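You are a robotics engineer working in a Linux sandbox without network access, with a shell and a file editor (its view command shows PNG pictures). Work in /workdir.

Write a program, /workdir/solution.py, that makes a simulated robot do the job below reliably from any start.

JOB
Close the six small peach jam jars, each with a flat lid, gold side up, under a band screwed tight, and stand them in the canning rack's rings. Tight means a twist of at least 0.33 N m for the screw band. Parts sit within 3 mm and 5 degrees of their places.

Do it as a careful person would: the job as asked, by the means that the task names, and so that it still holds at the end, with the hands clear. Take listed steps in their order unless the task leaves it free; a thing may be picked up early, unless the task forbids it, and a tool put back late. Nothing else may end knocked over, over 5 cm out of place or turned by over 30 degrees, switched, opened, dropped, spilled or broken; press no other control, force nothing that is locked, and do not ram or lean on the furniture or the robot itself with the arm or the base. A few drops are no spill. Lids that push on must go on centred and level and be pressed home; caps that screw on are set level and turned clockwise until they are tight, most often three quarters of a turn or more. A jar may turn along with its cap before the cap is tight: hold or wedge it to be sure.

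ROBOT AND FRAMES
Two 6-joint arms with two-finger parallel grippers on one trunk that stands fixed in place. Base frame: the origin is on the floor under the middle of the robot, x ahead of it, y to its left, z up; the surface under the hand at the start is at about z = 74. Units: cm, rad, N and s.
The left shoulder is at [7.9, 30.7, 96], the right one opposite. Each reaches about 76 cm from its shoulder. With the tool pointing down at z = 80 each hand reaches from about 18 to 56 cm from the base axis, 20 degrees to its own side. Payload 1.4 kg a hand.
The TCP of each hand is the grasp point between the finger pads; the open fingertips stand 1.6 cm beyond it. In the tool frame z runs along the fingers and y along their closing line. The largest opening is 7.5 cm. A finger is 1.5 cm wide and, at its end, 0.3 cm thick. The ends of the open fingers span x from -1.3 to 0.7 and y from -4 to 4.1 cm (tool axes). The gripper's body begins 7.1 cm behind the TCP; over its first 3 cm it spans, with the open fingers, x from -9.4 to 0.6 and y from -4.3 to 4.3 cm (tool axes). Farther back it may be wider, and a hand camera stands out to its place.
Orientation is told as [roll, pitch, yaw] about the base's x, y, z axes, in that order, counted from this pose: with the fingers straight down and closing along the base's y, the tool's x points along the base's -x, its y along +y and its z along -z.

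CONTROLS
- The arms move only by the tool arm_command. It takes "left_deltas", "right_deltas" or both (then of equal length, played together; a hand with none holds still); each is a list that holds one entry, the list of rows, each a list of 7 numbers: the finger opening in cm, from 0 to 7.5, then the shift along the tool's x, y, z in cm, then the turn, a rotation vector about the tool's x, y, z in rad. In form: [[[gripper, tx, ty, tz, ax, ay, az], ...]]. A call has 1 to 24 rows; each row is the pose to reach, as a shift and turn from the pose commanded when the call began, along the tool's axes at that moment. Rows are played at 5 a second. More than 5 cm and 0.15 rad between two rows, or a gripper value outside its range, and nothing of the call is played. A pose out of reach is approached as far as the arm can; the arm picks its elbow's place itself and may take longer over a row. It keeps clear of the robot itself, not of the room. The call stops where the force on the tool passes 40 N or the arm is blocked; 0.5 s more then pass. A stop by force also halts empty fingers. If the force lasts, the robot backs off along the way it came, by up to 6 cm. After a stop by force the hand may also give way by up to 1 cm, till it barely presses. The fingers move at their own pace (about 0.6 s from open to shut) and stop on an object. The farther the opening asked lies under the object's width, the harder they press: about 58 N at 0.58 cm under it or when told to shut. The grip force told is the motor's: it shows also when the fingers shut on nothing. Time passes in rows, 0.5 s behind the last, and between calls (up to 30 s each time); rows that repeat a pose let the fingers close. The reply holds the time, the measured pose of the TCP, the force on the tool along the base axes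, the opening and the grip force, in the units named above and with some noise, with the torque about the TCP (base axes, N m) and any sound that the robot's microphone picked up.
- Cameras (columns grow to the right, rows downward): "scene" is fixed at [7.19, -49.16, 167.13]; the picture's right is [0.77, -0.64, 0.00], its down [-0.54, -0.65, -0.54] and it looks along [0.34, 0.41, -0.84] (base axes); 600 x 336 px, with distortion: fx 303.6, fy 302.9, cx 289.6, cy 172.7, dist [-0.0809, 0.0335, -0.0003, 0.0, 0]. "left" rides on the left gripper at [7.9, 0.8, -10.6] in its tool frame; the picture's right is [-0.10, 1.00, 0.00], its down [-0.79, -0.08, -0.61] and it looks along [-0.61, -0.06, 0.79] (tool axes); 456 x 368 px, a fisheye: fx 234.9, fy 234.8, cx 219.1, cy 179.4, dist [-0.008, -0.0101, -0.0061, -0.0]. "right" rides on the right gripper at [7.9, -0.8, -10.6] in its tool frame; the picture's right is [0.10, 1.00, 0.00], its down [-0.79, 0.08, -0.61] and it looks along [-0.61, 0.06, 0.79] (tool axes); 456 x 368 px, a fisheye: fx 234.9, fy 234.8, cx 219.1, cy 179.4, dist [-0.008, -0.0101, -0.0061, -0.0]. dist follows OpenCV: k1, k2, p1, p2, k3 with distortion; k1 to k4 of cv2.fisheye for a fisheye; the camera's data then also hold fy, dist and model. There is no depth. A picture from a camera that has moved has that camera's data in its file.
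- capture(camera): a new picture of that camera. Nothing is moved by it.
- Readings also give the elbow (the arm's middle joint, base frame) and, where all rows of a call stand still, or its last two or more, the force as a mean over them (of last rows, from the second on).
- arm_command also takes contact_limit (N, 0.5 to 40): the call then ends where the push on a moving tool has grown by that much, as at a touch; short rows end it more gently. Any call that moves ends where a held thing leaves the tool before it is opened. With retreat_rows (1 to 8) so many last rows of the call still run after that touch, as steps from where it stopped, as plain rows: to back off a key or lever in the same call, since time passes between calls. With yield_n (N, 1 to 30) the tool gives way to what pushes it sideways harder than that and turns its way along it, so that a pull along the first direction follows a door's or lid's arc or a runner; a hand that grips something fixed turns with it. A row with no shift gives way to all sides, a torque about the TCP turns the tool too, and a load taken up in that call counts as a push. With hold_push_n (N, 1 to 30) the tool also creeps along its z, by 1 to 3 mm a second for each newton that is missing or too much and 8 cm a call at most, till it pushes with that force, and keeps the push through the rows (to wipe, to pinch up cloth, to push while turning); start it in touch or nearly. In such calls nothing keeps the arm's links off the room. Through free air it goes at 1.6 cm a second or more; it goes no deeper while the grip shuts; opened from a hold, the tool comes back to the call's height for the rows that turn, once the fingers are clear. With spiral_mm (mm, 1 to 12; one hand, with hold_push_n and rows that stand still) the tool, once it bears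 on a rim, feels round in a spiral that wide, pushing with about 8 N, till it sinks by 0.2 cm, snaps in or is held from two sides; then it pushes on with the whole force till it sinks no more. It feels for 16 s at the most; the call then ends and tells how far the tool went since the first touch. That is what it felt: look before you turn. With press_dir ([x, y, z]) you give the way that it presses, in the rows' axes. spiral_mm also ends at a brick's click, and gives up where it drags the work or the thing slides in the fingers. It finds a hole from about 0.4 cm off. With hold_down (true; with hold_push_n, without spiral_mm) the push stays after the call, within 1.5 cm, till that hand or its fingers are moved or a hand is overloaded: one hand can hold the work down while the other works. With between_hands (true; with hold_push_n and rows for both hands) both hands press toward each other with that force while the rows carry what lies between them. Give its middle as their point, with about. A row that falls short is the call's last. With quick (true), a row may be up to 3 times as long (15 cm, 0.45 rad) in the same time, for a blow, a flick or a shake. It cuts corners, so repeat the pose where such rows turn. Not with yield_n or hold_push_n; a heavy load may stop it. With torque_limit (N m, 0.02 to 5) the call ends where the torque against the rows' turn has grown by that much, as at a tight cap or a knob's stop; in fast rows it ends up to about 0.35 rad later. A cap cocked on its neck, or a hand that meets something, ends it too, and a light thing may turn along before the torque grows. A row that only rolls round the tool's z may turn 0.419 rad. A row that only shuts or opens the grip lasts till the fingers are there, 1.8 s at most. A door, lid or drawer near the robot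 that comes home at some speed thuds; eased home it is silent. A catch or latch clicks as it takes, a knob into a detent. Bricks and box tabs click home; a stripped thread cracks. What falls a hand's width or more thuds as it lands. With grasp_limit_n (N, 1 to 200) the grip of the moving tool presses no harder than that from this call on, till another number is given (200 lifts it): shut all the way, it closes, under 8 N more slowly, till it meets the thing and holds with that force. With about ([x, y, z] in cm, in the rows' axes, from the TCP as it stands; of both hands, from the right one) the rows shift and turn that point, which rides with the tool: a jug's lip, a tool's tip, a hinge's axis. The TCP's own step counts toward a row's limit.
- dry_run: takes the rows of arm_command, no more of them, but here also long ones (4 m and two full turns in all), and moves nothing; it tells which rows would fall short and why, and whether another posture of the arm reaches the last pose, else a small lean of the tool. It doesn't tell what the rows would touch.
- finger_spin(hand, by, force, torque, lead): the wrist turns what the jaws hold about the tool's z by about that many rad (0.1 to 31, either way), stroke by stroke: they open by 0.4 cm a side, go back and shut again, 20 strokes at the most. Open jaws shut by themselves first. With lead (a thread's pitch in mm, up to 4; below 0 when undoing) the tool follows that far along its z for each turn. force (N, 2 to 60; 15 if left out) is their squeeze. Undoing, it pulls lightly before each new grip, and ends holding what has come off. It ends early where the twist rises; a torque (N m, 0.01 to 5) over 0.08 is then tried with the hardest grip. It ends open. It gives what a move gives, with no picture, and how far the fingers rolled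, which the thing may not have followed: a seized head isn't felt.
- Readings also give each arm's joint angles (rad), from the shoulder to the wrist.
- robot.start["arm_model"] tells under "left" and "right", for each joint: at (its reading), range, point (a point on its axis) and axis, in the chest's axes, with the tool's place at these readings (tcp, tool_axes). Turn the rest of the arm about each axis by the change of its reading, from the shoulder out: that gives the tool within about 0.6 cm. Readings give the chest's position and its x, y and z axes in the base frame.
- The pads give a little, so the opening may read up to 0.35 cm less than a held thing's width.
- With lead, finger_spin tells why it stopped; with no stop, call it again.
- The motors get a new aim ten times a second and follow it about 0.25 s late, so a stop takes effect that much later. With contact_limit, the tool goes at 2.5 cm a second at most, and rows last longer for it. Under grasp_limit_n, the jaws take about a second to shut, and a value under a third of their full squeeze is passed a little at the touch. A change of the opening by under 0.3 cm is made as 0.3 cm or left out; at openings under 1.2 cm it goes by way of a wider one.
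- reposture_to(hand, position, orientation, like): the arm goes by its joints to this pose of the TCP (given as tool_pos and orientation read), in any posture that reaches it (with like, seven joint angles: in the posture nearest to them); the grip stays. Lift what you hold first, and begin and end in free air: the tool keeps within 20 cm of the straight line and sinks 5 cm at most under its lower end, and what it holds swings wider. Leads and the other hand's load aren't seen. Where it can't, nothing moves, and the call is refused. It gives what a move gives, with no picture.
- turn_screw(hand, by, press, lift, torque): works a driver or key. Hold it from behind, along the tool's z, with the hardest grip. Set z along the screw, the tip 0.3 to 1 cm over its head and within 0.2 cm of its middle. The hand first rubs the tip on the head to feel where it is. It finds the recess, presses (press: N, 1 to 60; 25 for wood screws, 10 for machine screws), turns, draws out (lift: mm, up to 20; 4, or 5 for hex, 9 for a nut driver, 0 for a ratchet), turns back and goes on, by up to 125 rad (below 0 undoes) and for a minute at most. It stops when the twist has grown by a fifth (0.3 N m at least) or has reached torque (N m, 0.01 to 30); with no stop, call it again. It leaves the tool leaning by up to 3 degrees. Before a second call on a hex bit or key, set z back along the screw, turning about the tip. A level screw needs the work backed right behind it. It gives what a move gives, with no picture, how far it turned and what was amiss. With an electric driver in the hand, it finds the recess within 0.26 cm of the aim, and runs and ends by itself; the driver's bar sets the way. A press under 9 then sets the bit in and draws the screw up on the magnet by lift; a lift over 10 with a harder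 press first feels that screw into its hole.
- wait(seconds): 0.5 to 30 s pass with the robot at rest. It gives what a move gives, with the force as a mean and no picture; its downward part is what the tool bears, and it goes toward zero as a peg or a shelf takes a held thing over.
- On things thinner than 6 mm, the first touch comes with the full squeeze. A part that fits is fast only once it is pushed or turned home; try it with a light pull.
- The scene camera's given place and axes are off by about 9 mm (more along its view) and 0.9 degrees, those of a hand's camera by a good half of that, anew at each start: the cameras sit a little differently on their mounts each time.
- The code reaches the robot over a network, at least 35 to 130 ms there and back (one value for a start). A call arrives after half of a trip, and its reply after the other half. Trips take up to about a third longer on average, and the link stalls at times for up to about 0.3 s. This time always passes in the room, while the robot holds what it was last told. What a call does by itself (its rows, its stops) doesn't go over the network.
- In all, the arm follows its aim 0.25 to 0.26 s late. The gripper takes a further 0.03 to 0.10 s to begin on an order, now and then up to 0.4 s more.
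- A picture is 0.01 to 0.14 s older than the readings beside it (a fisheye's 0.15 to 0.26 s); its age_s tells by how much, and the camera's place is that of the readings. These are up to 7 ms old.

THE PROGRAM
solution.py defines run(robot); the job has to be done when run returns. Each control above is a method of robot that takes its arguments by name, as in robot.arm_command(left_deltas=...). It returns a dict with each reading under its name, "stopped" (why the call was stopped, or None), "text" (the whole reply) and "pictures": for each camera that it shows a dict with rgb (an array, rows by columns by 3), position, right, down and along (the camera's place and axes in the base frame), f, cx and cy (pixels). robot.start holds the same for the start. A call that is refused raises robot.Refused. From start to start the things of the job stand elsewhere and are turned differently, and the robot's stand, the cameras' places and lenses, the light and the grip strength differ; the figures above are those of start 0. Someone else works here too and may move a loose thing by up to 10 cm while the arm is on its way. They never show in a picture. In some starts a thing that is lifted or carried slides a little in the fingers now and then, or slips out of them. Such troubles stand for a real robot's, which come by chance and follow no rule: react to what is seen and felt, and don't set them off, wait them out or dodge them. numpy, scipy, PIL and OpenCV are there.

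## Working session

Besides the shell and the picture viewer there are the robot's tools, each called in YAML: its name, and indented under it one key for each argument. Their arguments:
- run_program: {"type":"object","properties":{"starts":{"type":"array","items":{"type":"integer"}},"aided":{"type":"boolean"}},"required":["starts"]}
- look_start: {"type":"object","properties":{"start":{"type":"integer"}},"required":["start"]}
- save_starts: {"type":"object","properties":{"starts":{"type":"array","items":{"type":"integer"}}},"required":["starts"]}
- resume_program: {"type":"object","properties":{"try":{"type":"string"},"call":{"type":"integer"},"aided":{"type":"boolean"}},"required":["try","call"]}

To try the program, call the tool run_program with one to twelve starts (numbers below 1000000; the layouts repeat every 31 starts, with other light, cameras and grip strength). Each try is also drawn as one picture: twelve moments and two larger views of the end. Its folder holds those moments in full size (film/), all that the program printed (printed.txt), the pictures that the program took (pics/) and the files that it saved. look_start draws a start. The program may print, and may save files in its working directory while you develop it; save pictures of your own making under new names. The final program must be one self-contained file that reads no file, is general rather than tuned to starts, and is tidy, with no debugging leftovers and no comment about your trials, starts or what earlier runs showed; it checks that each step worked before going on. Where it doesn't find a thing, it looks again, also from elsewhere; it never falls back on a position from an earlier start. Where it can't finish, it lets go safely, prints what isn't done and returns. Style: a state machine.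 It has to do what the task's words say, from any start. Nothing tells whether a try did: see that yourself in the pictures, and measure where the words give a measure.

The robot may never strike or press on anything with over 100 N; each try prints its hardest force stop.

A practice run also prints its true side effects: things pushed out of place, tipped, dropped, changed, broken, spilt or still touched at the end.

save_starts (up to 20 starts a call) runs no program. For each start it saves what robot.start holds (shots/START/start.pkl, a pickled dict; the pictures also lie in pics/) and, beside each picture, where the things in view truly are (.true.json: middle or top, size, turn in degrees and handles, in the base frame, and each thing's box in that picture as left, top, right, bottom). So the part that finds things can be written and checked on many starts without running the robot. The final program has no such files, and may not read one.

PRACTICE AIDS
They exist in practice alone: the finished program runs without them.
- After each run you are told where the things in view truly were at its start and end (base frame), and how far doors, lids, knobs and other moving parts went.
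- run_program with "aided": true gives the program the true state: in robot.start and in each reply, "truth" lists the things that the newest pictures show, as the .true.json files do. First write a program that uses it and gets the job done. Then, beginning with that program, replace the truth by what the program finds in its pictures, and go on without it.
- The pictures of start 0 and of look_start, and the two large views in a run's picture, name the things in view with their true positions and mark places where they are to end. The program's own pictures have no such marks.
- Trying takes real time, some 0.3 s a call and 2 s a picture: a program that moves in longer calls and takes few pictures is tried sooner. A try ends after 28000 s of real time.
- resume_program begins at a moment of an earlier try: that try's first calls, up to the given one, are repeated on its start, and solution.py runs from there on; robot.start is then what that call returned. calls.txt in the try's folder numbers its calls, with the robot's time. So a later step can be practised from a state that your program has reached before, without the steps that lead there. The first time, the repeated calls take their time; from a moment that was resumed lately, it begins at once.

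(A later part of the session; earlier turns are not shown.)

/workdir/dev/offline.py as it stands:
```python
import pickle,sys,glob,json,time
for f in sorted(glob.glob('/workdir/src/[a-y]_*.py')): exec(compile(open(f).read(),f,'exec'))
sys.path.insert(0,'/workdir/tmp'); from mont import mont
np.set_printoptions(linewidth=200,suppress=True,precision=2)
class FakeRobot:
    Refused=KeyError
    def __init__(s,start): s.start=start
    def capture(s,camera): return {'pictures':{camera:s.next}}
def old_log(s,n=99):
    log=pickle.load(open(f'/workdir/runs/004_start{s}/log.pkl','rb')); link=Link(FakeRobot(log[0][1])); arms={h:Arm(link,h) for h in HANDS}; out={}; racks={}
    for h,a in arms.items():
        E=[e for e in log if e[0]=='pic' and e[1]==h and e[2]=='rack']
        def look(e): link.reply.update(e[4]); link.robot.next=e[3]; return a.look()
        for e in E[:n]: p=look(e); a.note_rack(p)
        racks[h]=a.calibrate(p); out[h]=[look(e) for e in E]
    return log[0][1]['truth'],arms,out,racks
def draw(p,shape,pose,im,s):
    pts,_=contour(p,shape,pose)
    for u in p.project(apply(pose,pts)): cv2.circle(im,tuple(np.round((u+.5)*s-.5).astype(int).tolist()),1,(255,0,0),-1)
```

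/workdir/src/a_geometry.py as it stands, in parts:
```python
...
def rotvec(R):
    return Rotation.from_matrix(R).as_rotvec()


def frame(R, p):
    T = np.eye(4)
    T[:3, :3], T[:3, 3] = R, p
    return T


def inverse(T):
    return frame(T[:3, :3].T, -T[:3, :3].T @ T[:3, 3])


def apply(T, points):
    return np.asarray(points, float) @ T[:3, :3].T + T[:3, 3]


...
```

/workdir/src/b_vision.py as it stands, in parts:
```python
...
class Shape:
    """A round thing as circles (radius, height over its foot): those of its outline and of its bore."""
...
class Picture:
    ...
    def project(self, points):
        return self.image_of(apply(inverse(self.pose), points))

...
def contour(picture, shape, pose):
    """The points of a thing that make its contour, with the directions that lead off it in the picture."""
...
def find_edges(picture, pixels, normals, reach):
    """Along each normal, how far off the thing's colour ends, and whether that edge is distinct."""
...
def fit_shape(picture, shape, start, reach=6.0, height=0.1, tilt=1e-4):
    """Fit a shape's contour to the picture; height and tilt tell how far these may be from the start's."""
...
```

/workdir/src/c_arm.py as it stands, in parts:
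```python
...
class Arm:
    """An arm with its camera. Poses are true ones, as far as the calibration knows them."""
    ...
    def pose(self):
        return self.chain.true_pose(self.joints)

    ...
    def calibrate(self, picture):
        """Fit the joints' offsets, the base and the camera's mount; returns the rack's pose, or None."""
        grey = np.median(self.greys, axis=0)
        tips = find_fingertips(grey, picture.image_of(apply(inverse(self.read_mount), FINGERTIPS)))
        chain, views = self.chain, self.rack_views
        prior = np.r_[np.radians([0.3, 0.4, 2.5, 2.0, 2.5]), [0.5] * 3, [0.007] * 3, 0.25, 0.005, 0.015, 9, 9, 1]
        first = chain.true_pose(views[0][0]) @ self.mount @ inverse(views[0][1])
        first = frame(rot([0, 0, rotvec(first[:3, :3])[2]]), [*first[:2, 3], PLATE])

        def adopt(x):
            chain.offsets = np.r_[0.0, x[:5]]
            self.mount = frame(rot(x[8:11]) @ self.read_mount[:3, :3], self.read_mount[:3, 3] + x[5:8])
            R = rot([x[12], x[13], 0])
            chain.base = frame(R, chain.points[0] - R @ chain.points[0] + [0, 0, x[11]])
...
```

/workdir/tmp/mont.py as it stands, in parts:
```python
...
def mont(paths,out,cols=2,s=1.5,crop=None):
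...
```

```bash
cd /workdir; sed -i 's/\[0.007\] \* 3, 0.25, 0.005, 0.015/[0.007] * 3, 0.6, 0.006, 0.015/' src/c_arm.py
cat > tmp/t10.py <<'E'
exec(open('dev/offline.py').read())
ALL=pickle.load(open('tmp/all.pkl','rb'))
mk={'band':lambda x:Shape([(x[0],x[1]),(x[0],x[2]),(x[3],1.55)],[(x[4],1.55),(x[5],0.0)]),'lid':lambda x:Shape([(x[0],x[1]),(x[0],x[1]+x[2])]),'jar':lambda x:Shape([(x[0],x[1])])}
X0={'band':[3.6,0.1,1.3,3.4,2.9,3.4],'lid':[3.35,1.9,0.2],'jar':[2.9,9.0]}
ims=[]
for kind,key in (('band','band'),('lid','lid'),('jar','jam jar')):
    obs=[]
    for s,(truth,pics,racks,hid) in ALL.items():
        yaw=np.radians(truth[0]['yaw'])
        for h in HANDS:
            r=racks[h]; a=rotvec(r[:3,:3])[2]; yw=a+((yaw-a+np.pi/2)%np.pi-np.pi/2)
            M=r@inverse(frame(rot([0,0,yw]),[*truth[0]['centre'][:2],PLATE]))
            for t in truth:
                if key not in t['name']: continue
                c=apply(M,[*t['centre'][:2],TABLE]); O=[]
                for p in pics[h]:
                    if np.linalg.norm(p.pose[:3,3]-c)>32: continue
                    f=fit_shape(p,mk[kind](X0[kind]),frame(np.eye(3),c),5,height=0.01)
                    if f.seen>0.9 and f.support>0.4 and gap(f.place,c)<0.7: O.append((p,f))
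                if len(O)>=3: obs.append((c,O[:8]))
    x=np.array(X0[kind]); n=len(x); cs=np.array([np.mean([f.place for p,f in O],0) for c,O in obs])
    for it in range(4):
        rows=[];rhs=[]
        for k,(c,O) in enumerate(obs):
            for p,f in O:
                T=frame(np.eye(3),cs[k]); sh=mk[kind](x); pts,nr=contour(p,sh,T); px=p.project(apply(T,pts)); off,ok,_=find_edges(p,px,nr,2.5)
                allp=lambda sh:np.vstack(sh.outline+sh.bore); idx=cKDTree(allp(sh)).query(pts)[1]
                Jm=np.zeros((len(pts),n+2*len(obs)))
                for j in range(n): Jm[:,j]=((p.project(apply(T,allp(mk[kind](x+1e-3*np.eye(n)[j]))[idx]))-px)*nr).sum(1)/1e-3
                for j in range(2): Jm[:,n+2*k+j]=((p.project(apply(T,pts)+1e-3*np.eye(3)[j])-px)*nr).sum(1)/1e-3
                w=ok/(1+(off/0.7)**2); rows.append(Jm*w[:,None]); rhs.append(off*w)
        A=np.vstack(rows);b=np.concatenate(rhs); d=np.linalg.solve(A.T@A+np.eye(A.shape[1])*3,A.T@b); x+=d[:n]; cs[:,:2]+=d[n:].reshape(-1,2)
    print(kind,len(obs),x.round(3).tolist(),'centre err',np.std(cs-[c for c,O in obs],0),np.mean(cs-[c for c,O in obs],0))
    F=[(np.linalg.norm(p.pose[:3,3]-c),p,fit_shape(p,mk[kind](x),f.pose,3,height=0.01),k) for k,(c,O) in enumerate(obs) for p,f in O]
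    print('  support',np.percentile([f[2].support for f in F],[5,50,95]),'scatter',np.std([f[2].place-cs[f[3]] for f in F],0))
    for d,p,f,k in sorted(F,key=lambda e:e[0])[:12:3]:
        u=np.round(p.project(apply(f.pose,[0,0,x[1]]))).astype(int); im=cv2.resize(p.rgb[...,::-1],None,fx=4,fy=4,interpolation=cv2.INTER_CUBIC); draw(p,mk[kind](x),f.pose,im,4)
        ims.append(cv2.getRectSubPix(im,(440,440),(u*4.).tolist()))
mont(ims,'tmp/a.png',4,1)
E
time python3 tmp/t10.py
```

```text
band 6 [3.581, 0.006, 1.329, 3.45, 2.846, 3.486] centre err [0.05 0.11 0.  ] [-0.02 -0.08  0.  ]
  support [0.6  0.75 0.88] scatter [0.06 0.06 0.  ]
lid 1 [3.316, 1.803, 0.413] centre err [0. 0. 0.] [-0.01 -0.05  0.  ]
  support [0.45 0.55 0.6 ] scatter [0.09 0.05 0.  ]Traceback (most recent call last):
  File "/workdir/tmp/t10.py", line 32, in <module>
    A=np.vstack(rows);b=np.concatenate(rhs); d=np.linalg.solve(A.T@A+np.eye(A.shape[1])*3,A.T@b); x+=d[:n]; cs[:,:2]+=d[n:].reshape(-1,2)
    return _nx.concatenate(arrs, 0, dtype=dtype, casting=casting)
           ~~~~~~~~~~~~~~~^^^^^^^^^^^^^^^^^^^^^^^^^^^^^^^^^^^^^^^
ValueError: need at least one array to concatenate

real	0m2.782s
user	0m2.276s
sys	0m0.673s
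```

View /workdir/tmp/a.png

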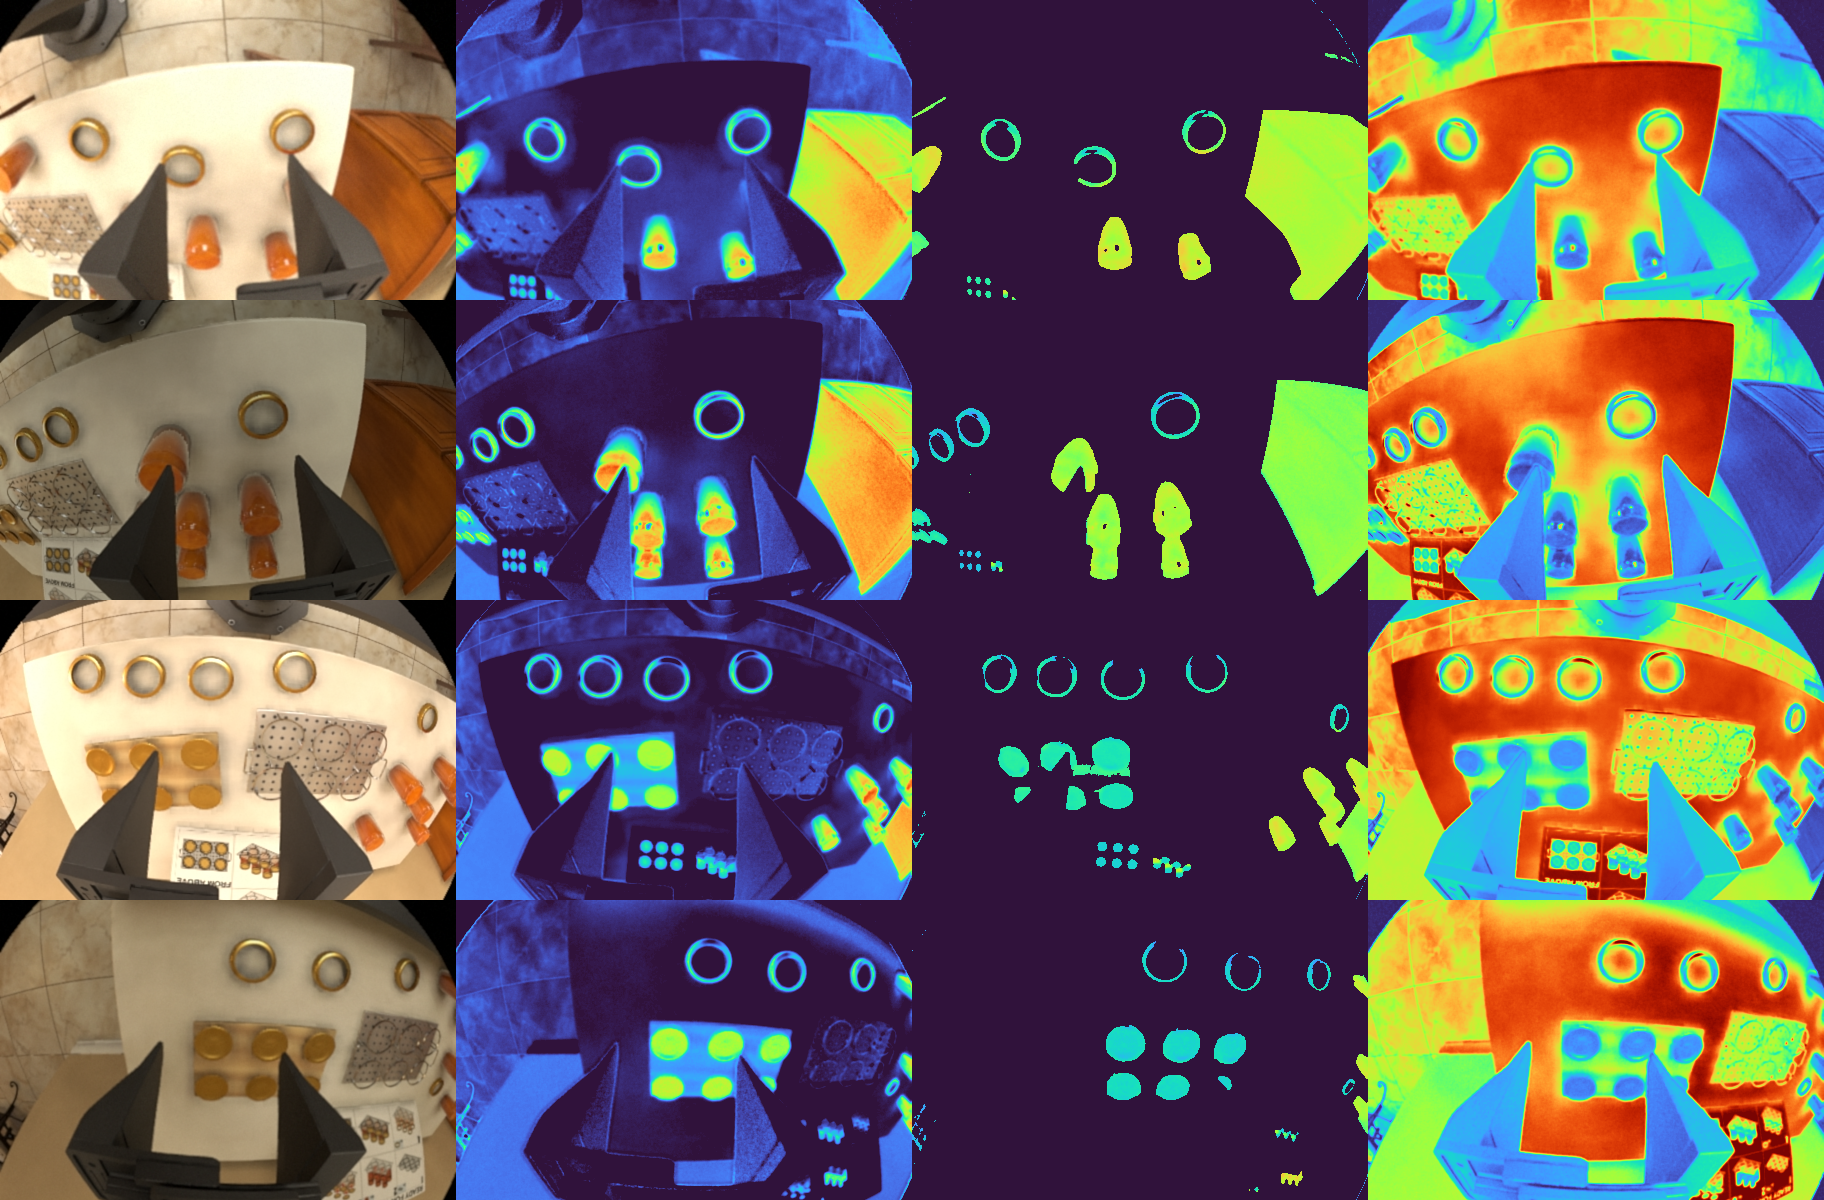

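```bash
cd /workdir && ls -la . src dev runs tmp | head -120
```

```text
.:
total 48
drwxr-xr-x  9 agent agent 4096 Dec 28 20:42 .
drwxr-xr-x 22 root  root  4096 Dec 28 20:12 ..
drwxr-xr-x  2 agent agent 4096 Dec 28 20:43 dev
drwxr-xr-x  2 agent agent 4096 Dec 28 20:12 pics
drwxr-xr-x 10 agent agent 4096 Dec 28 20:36 runs
drwxr-xr-x 22 agent agent 4096 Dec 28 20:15 shots
-rw-r--r--  1 agent agent 6743 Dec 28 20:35 solution.py
drwxr-xr-x  2 agent agent 4096 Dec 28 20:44 src
drwxr-xr-x  3 agent agent 4096 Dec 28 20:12 start0
drwxr-xr-x  2 agent agent 4096 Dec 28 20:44 tmp

dev:
total 36
drwxr-xr-x 2 agent agent 4096 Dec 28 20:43 .
drwxr-xr-x 9 agent agent 4096 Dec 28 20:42 ..
-rw-r--r-- 1 agent agent 1297 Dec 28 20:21 e_cal.py
-rw-r--r-- 1 agent agent 1194 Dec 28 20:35 e_fric.py
-rw-r--r-- 1 agent agent 3518 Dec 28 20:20 geo.py
-rw-r--r-- 1 agent agent 2294 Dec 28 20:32 holes.py
-rw-r--r-- 1 agent agent 1088 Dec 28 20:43 offline.py
-rw-r--r-- 1 agent agent  600 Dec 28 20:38 tips.py
-rw-r--r-- 1 agent agent 2031 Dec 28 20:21 xarm.py

runs:
total 40
drwxr-xr-x 10 agent agent 4096 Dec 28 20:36 .
drwxr-xr-x  9 agent agent 4096 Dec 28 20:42 ..
drwxr-xr-x  3 agent agent 4096 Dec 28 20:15 002_start1
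drwxr-xr-x  4 agent agent 4096 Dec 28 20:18 003_start0
drwxr-xr-x  4 agent agent 4096 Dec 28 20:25 004_start0
drwxr-xr-x  4 agent agent 4096 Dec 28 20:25 004_start10
drwxr-xr-x  4 agent agent 4096 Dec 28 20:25 004_start16
drwxr-xr-x  4 agent agent 4096 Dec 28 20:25 004_start7
drwxr-xr-x  4 agent agent 4096 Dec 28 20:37 005_start0
drwxr-xr-x  4 agent agent 4096 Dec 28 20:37 005_start10

src:
total 40
drwxr-xr-x 2 agent agent  4096 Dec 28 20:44 .
drwxr-xr-x 9 agent agent  4096 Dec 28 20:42 ..
-rw-r--r-- 1 agent agent  5614 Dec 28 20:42 a_geometry.py
-rw-r--r-- 1 agent agent 11060 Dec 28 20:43 b_vision.py
-rw-r--r-- 1 agent agent 10458 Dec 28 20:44 c_arm.py

tmp:
total 692572
drwxr-xr-x 2 agent agent      4096 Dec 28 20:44 .
drwxr-xr-x 9 agent agent      4096 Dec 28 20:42 ..
-rw-r--r-- 1 agent agent   2537206 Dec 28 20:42 a.png
-rw-r--r-- 1 agent agent 699649659 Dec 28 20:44 all.pkl
-rw-r--r-- 1 agent agent   3608041 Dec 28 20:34 b.png
-rw-r--r-- 1 agent agent   1592697 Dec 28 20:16 c.png
-rw-r--r-- 1 agent agent    839126 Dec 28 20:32 cal.pkl
-rw-r--r-- 1 agent agent    899850 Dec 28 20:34 cal2.pkl
-rw-r--r-- 1 agent agent       865 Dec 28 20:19 mont.py
-rw-r--r-- 1 agent agent      1208 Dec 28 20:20 t1.py
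-rw-r--r-- 1 agent agent      2843 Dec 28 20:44 t10.py
-rw-r--r-- 1 agent agent      1597 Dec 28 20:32 t2.py
-rw-r--r-- 1 agent agent      2646 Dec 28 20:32 t3.py
-rw-r--r-- 1 agent agent       892 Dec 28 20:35 t4.py
-rw-r--r-- 1 agent agent      3314 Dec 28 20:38 t5.py
-rw-r--r-- 1 agent agent      3828 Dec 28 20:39 t6.py
-rw-r--r-- 1 agent agent       657 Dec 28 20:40 t7.py
-rw-r--r-- 1 agent agent       586 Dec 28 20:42 t8.py
-rw-r--r-- 1 agent agent       585 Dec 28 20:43 t9.py
-rw-r--r-- 1 agent agent       330 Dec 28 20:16 up.py
```

```bash
cd /workdir && cat src/a_geometry.py src/b_vision.py
```

```text
import cv2
import numpy as np
from scipy.optimize import least_squares
from scipy.spatial import cKDTree
from scipy.spatial.transform import Rotation

# ---------------------------------------------------------------- geometry (cm, rad)

HANDS = ("left", "right")
TOOL_DOWN = np.diag([-1.0, 1.0, -1.0])


def rot(vector):
    return cv2.Rodrigues(np.asarray(vector, float))[0]


def rotvec(R):
    return Rotation.from_matrix(R).as_rotvec()


def frame(R, p):
    T = np.eye(4)
    T[:3, :3], T[:3, 3] = R, p
    return T


def inverse(T):
    return frame(T[:3, :3].T, -T[:3, :3].T @ T[:3, 3])


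def apply(T, points):
    return np.asarray(points, float) @ T[:3, :3].T + T[:3, 3]


def shifted(T, shift):
    return frame(T[:3, :3], T[:3, 3] + shift)


def raised(T, height):
    return shifted(T, [0.0, 0.0, height])


def turned(T, angle, centre):
    """T turned about the vertical through centre."""
    R = rot([0, 0, angle])
    return frame(R @ T[:3, :3], centre + R @ (T[:3, 3] - centre))


def tool_axes(heading, lean=0.0, spin=0.0):
    """The tool pointing down, leant forward towards heading and spun clockwise about its own axis."""
    return rot([0, 0, heading]) @ rot([0, -lean, 0]) @ TOOL_DOWN @ rot([0, 0, spin])


def between(A, B, share):
    turn = rotvec(B[:3, :3] @ A[:3, :3].T)
    return frame(rot(turn * share) @ A[:3, :3], A[:3, 3] + (B[:3, 3] - A[:3, 3]) * share)


def gap(a, b):
    """The distance of two places seen from above."""
    return float(np.hypot(a[0] - b[0], a[1] - b[1]))


def circle(radius, z, count=72):
    a = np.arange(count) * 2 * np.pi / count
    return np.c_[radius * np.cos(a), radius * np.sin(a), np.full(count, z)]


# ---------------------------------------------------------------- kinematics

JOINTS = [0, 1, 3, 4, 5, 6]
SAG = np.radians([0.0, 0.035, 0.03, 0.3, 0.0, 0.0])     # give of the links, per N m
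WEIGHTS = (12.0, 10.0, 4.0, 4.0, 7.0)                   # N, from the upper arm to the hand


class Chain:
    """One arm's kinematics, both as the motors read it and as it truly stands."""

    def __init__(self, model, chest):
        self.zero = np.array(model["at"])[JOINTS]
        self.limits = np.array(model["range"])[JOINTS]
        self.points = apply(chest, np.array(model["point"])[JOINTS])
        axes = np.array(model["axis"])[JOINTS] @ chest[:3, :3].T
        self.axes = axes / np.linalg.norm(axes, axis=1)[:, None]
        U, _, V = np.linalg.svd(np.array(model["tool_axes"]).T)
        self.tool = chest @ frame(U @ V, model["tcp"])
        self.cross = np.array([np.cross(np.eye(3), a) for a in self.axes])
        self.offsets = np.zeros(6)
        self.base = np.eye(4)

    def links(self, q):
        """The tool's pose, and each joint's axis and place."""
        R, p = np.eye(3), np.zeros(3)
        axes, points = np.empty((6, 3)), np.empty((6, 3))
        for i, (K, angle) in enumerate(zip(self.cross, q - self.zero)):
            axes[i], points[i] = R @ self.axes[i], R @ self.points[i] + p
            R = R @ (np.eye(3) + np.sin(angle) * K + (1 - np.cos(angle)) * K @ K)
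            p = points[i] - R @ self.points[i]
        return frame(R, p) @ self.tool, axes, points

    def read_pose(self, q):
        return self.links(q)[0]

    def sag(self, q):
        T, axes, P = self.links(q)
        masses = np.array([(P[1] + P[2]) / 2, (P[2] + P[3]) / 2, P[3], P[4], apply(T, [-4, 0, -10])])
        torque = np.zeros(6)
        for j in range(1, 4):
            lever = np.array(WEIGHTS[j - 1:]) @ (masses[j - 1:] - P[j]) / 100
            torque[j] = axes[j, 1] * lever[0] - axes[j, 0] * lever[1]
        return SAG * torque

    def true_pose(self, q):
        return self.base @ self.read_pose(q + self.offsets + self.sag(q))

    def read_joints(self, goal, q, steps=30):
        """The joint readings that give this read pose, or None."""
        q = np.array(q, float)
        scale = np.array([1, 1, 1, 15, 15, 15.0])
        for _ in range(steps):
            T, axes, points = self.links(q)
            error = scale * np.r_[goal[:3, 3] - T[:3, 3], cv2.Rodrigues(goal[:3, :3] @ T[:3, :3].T)[0].ravel()]
            if np.abs(error).max() < 0.003:
                return q
            J = scale[:, None] * np.vstack([np.cross(axes, T[:3, 3] - points).T, axes.T])
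            step = np.linalg.solve(J.T @ J + 0.02 * np.eye(6), J.T @ error)
            q = np.clip(q + step * min(1.0, 0.5 / np.abs(step).max()), self.limits[:, 0] - 0.2, self.limits[:, 1] + 0.2)
        return None

    def true_joints(self, goal, q, margin=0.04):
        """The joint readings that truly put the tool at this pose, within the joints' ranges, or None."""
        q = self.read_joints(inverse(self.base) @ goal, q + self.offsets)
        if q is None:
            return None
        q = q - self.offsets
        q = q - self.sag(q)
        inside = np.all(q > self.limits[:, 0] + margin) and np.all(q < self.limits[:, 1] - margin)
        return q if inside and q[2] > 0.2 else None

    def heading_to(self, place):
        return float(np.arctan2(place[1] - self.points[0, 1], place[0] - self.points[0, 0]))

    def distance_to(self, place):
        return gap(place, self.points[0])

    def first_guess(self, goal):
        """Joint angles near those of this pose, with the elbow up."""
        up = np.sign(self.axes[0, 2])
        heading = self.heading_to(goal[:3, 3])
        local = rot([0, 0, -heading]) @ goal[:3, :3]
        lean = np.arctan2(local[0, 2], -local[2, 2])
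        spin = rotvec(tool_axes(0, lean).T @ local)[2]
        return np.array([up * heading, 0.45, 1.65, 1.05 - lean, 1.57, up * spin])


# ---------------------------------------------------------------- the things' shapes

TABLE = 74.0
PLATE = TABLE + 0.72                # the rack's floor
HOLE_PITCH, HOLE_COUNT = 2.0, np.array([14, 9])


class Shape:
    """A round thing as circles (radius, height over its foot): those of its outline and of its bore."""

    def __init__(self, outline, bore=()):
        self.outline = [circle(*c) for c in outline]
        self.bore = [circle(*c) for c in bore]


# ---------------------------------------------------------------- pictures

class Picture:
    """A hand camera's picture, with the camera's true pose in the base frame."""

    def __init__(self, shot, pose=None, hidden=None):
        self.rgb = shot["rgb"]
        self.focal = np.array([shot["f"], shot["fy"]])
        self.centre = np.array([shot["cx"], shot["cy"]])
        self.dist = np.array(shot["dist"])
        U, _, V = np.linalg.svd(np.array([shot["right"], shot["down"], shot["along"]], float).T)
        self.read_pose = frame(U @ V, shot["position"])
        self.pose = self.read_pose if pose is None else pose
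        rows, columns = np.indices(self.rgb.shape[:2])
        self.clear = np.hypot(columns - self.centre[0], rows - self.centre[1]) < 232
        if hidden is not None:
            self.clear &= ~hidden
        self.balance()

    def balance(self):
        """Colours relative to the table's: blue, colour strength and redness."""
        image = cv2.GaussianBlur(self.rgb.astype(np.float32), (0, 0), 0.5) + 4
        pixels = image[self.clear][::7]
        pixels = pixels[pixels.sum(1) > np.percentile(pixels.sum(1), 45)]
        tint = pixels[:, 2] / pixels[:, 0]
        white = np.median(pixels[tint >= np.percentile(tint, 45)], axis=0)
        red, green, self.blue = np.moveaxis(image / white, 2, 0)
        self.bright = (red + green + self.blue) / 3
        self.colour = (red - self.blue) / (red + self.blue + 0.05)
        self.redness = (red - green) / (np.maximum(red - self.blue, 0) + 0.08)

    def bend(self, angle):
        return np.polyval([*self.dist[::-1], 1.0], angle * angle)

    def image_of(self, local):
        radius = np.hypot(local[..., 0], local[..., 1]) + 1e-9
        angle = np.minimum(np.arctan2(radius, local[..., 2]), 1.4)
        return local[..., :2] * (angle * self.bend(angle) / radius)[..., None] * self.focal + self.centre

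    def project(self, points):
        return self.image_of(apply(inverse(self.pose), points))

    def on_plane(self, pixels, z):
        """Where the pixels' rays meet the level z; NaN for rays that look too flat."""
        flat = (np.asarray(pixels, float) - self.centre) / self.focal
        radius = np.linalg.norm(flat, axis=-1, keepdims=True) + 1e-9
        angle = radius
        for _ in range(8):
            angle = radius / self.bend(angle)
        rays = np.concatenate([flat / radius * np.sin(angle), np.cos(angle)], axis=-1) @ self.pose[:3, :3].T
        drop = np.where(rays[..., 2:] < -0.25, rays[..., 2:], np.nan)
        return self.pose[:3, 3] + rays * (z - self.pose[2, 3]) / drop

    def sample(self, image, pixels, border=0.0):
        grid = np.asarray(pixels, np.float32)
        grid = grid.reshape(len(grid), -1, 2)
        values = cv2.remap(image.astype(np.float32), grid, None, cv2.INTER_LINEAR, borderValue=border)
        return values.reshape(np.shape(pixels)[:-1])

    def sees(self, pixels):
        return self.sample(self.clear, pixels) > 0.99


def contour(picture, shape, pose):
    """The points of a thing that make its contour, with the directions that lead off it in the picture."""
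    points, normals = [], []
    for circles, side in ((shape.outline, 1), (shape.bore, -1)):
        if not circles:
            continue
        drawn = [picture.project(apply(pose, c)) for c in circles]
        hull = cv2.convexHull(np.vstack(drawn).astype(np.float32))
        for own, pixels in zip(circles, drawn):
            along = np.roll(pixels, -1, axis=0) - np.roll(pixels, 1, axis=0)
            normal = along[:, ::-1] * [1, -1] / (np.linalg.norm(along, axis=1)[:, None] + 1e-9)
            normal *= side * np.sign(np.sum(normal * (pixels - pixels.mean(0))))
            if side > 0:
                keep = [cv2.pointPolygonTest(hull, tuple(p), True) < 0.05 for p in pixels.tolist()]
            else:
                others = [d.astype(np.float32) for d in drawn if d is not pixels]
                keep = [all(cv2.pointPolygonTest(d, tuple(p), False) > 0 for d in others) for p in pixels.tolist()]
            points.append(own[keep])
            normals.append(normal[keep])
    return np.vstack(points), np.vstack(normals)


def find_edges(picture, pixels, normals, reach):
    """Along each normal, how far off the thing's colour ends, and whether that edge is distinct."""
    steps = np.arange(-reach - 2, reach + 2.01, 0.5)
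    lines = pixels[:, None] + steps[:, None] * normals[:, None]
    blue, colour = picture.sample(picture.blue, lines), picture.sample(picture.colour, lines)
    seen = picture.sees(lines)
    rise = (blue[:, 5:-3] - blue[:, 3:-5]) + 0.5 * (blue[:, 6:-2] - blue[:, 2:-6])
    contrast = rise / (blue[:, 4:-4] + 0.25)
    usable = seen[:, :-8] & seen[:, 8:] & (colour[:, :-8] > 0.08) & (colour[:, :-8] > colour[:, 8:] + 0.02)
    offsets = steps[4:-4]
    score = np.where(usable, rise, 0) * np.exp(-0.5 * (offsets / (1.2 * reach)) ** 2)
    best = np.clip(np.argmax(score, axis=1), 1, len(offsets) - 2)
    index = np.arange(len(pixels))
    before, peak, after = (rise[index, best + k] for k in (-1, 0, 1))
    fine = np.clip(0.5 * (after - before) / np.maximum(2 * peak - before - after, 1e-6), -1, 1)
    distinct = usable[index, best] & (contrast[index, best] > 0.1) & (peak >= before) & (peak >= after)
    return offsets[best] + 0.5 * fine, distinct, seen[:, len(steps) // 2]


class Fit:
    """A thing's pose from its contour, with the shares of the contour that are in view and that agree."""

    def __init__(self, pose, seen, support, spread):
        self.pose, self.seen, self.support, self.spread = pose, seen, support, spread
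        self.place = pose[:3, 3]
        self.tilt = float(np.arccos(np.clip(pose[2, 2], -1, 1)))


def fit_shape(picture, shape, start, reach=6.0, height=0.1, tilt=1e-4):
    """Fit a shape's contour to the picture; height and tilt tell how far these may be from the start's."""
    prior = 1 / np.array([5.0, 5.0, height, tilt, tilt])
    state = np.zeros(5)

    def placed(x):
        return frame(rot([x[3], x[4], 0]) @ start[:3, :3], start[:3, 3] + x[:3])

    for span in (reach, max(reach / 2, 2.5), 2.5, 2.0):
        points, normals = contour(picture, shape, placed(state))
        pixels = picture.project(apply(placed(state), points))
        offsets, distinct, seen = find_edges(picture, pixels, normals, span)
        if distinct.sum() < 10:
            return Fit(placed(state), seen.mean(), 0.0, 9.0)
        J = np.stack([np.sum((picture.project(apply(placed(state + d), points)) - pixels) * normals, axis=1) / 1e-3
                      for d in 1e-3 * np.eye(5)], axis=1)
        step = np.zeros(5)
        for width in (span, span / 2, span / 4, 0.5, 0.5):
            weight = distinct / (1 + ((offsets - J @ step) / max(width, 0.5)) ** 2) ** 2
            normal = J.T @ (J * weight[:, None]) + np.diag(prior ** 2)
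            step = np.linalg.solve(normal, J.T @ (weight * offsets) - prior ** 2 * state)
        state += step
    agree = distinct & (np.abs(offsets - J @ step) < 0.8)
    spread = float(np.sqrt(np.linalg.eigvalsh(np.linalg.inv(normal)[:2, :2]).max()))
    return Fit(placed(state), seen.mean(), agree.sum() / max(seen.sum(), 1), spread)


def find_holes(picture):
    """The rack's holes in view: their pixels, their whole-numbered places in the grid, and the grid's turn."""
    grey = cv2.GaussianBlur(picture.bright, (0, 0), 0.35)
    ground = cv2.morphologyEx(grey, cv2.MORPH_CLOSE, cv2.getStructuringElement(cv2.MORPH_ELLIPSE, (15, 15)))
    depth = (ground - grey) / (ground + 0.03)
    spots = []
    count, labels, boxes, _ = cv2.connectedComponentsWithStats(((depth > 0.27) & (ground > 0.35) & picture.clear).astype(np.uint8))
    for i in range(1, count):
        x, y, w, h, area = boxes[i]
        if 3 <= area <= 170 and area >= 0.5 * w * h and max(w, h) <= min(17, 3 * min(w, h)) and min(x, y) >= 2:
            window = np.s_[y - 2:y + h + 2, x - 2:x + w + 2]
            own = cv2.dilate((labels[window] == i).astype(np.uint8), np.ones((3, 3), np.uint8))
            m = cv2.moments(np.clip(depth[window] - 0.14, 0, 0.3) * own)
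            spots.append((x - 2 + m["m10"] / m["m00"], y - 2 + m["m01"] / m["m00"]))
    pixels = np.array(spots).reshape(-1, 2)
    places = picture.on_plane(pixels, PLATE)[:, :2]
    pixels, places = pixels[np.isfinite(places[:, 0])], places[np.isfinite(places[:, 0])]
    if len(places) < 20:
        return None
    distances, nearest = cKDTree(places).query(places, 5)
    arms = places[nearest[:, 1:]] - places[:, None]
    phase = np.exp(4j * np.arctan2(arms[..., 1], arms[..., 0])).mean(axis=1)
    squareness = np.abs(phase) - np.abs(distances[:, 1:] / HOLE_PITCH - 1).max(axis=1)
    best = None
    for seed in np.argsort(-squareness)[:6]:
        if squareness[seed] < 0.55:
            break
        turn = np.angle(phase[seed]) / 4
        grid = (places - places[seed]) @ rot([0, 0, turn])[:2, :2] / distances[seed, 1:].mean()
        taken = np.zeros(len(places), bool)
        for radius in (1.5, 2.3, 3.2, 4.5, 6.5, 9, 17, 17):
            whole = np.round(grid)
            taken = (np.abs(grid - whole).max(axis=1) < (0.25 if radius < 3 else 0.14)) & (np.hypot(*whole.T) < radius)
            if taken.sum() < 4:
                break
            H = cv2.findHomography(places[taken], whole[taken])[0] if taken.sum() >= 12 else None
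            if H is None:
                flat = np.c_[places, np.ones(len(places))]
                grid = flat @ np.linalg.lstsq(flat[taken], whole[taken], rcond=None)[0]
            else:
                grid = cv2.perspectiveTransform(places[None], H)[0]
        neighbours = cKDTree(whole[taken]).query_ball_point(whole, 1.5, return_length=True)
        taken &= neighbours >= 3
        if taken.sum() >= 20 and (best is None or taken.sum() > len(best[0])):
            best = pixels[taken], whole[taken].astype(int), turn
    return best


def find_fingertips(grey, guesses):
    """The pixels of the dark fingertips near the guessed ones."""
    tips = []
    for u, v in np.round(guesses).astype(int):
        window = cv2.resize(grey[v - 32:v + 40, u - 36:u + 36], None, fx=4, fy=4, interpolation=cv2.INTER_CUBIC)
        level = (np.percentile(window[-60:], 8) + np.percentile(window, 70)) / 2
        _, labels, boxes, _ = cv2.connectedComponentsWithStats((window < level).astype(np.uint8))
        rows, columns = np.nonzero(labels == 1 + np.argmax(boxes[1:, 4]))
        end = rows < rows.min() + 16
        tips.append([u - 36.375 + columns[end].mean() / 4, v - 32.375 + rows[end].mean() / 4])
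    return np.array(tips)
```

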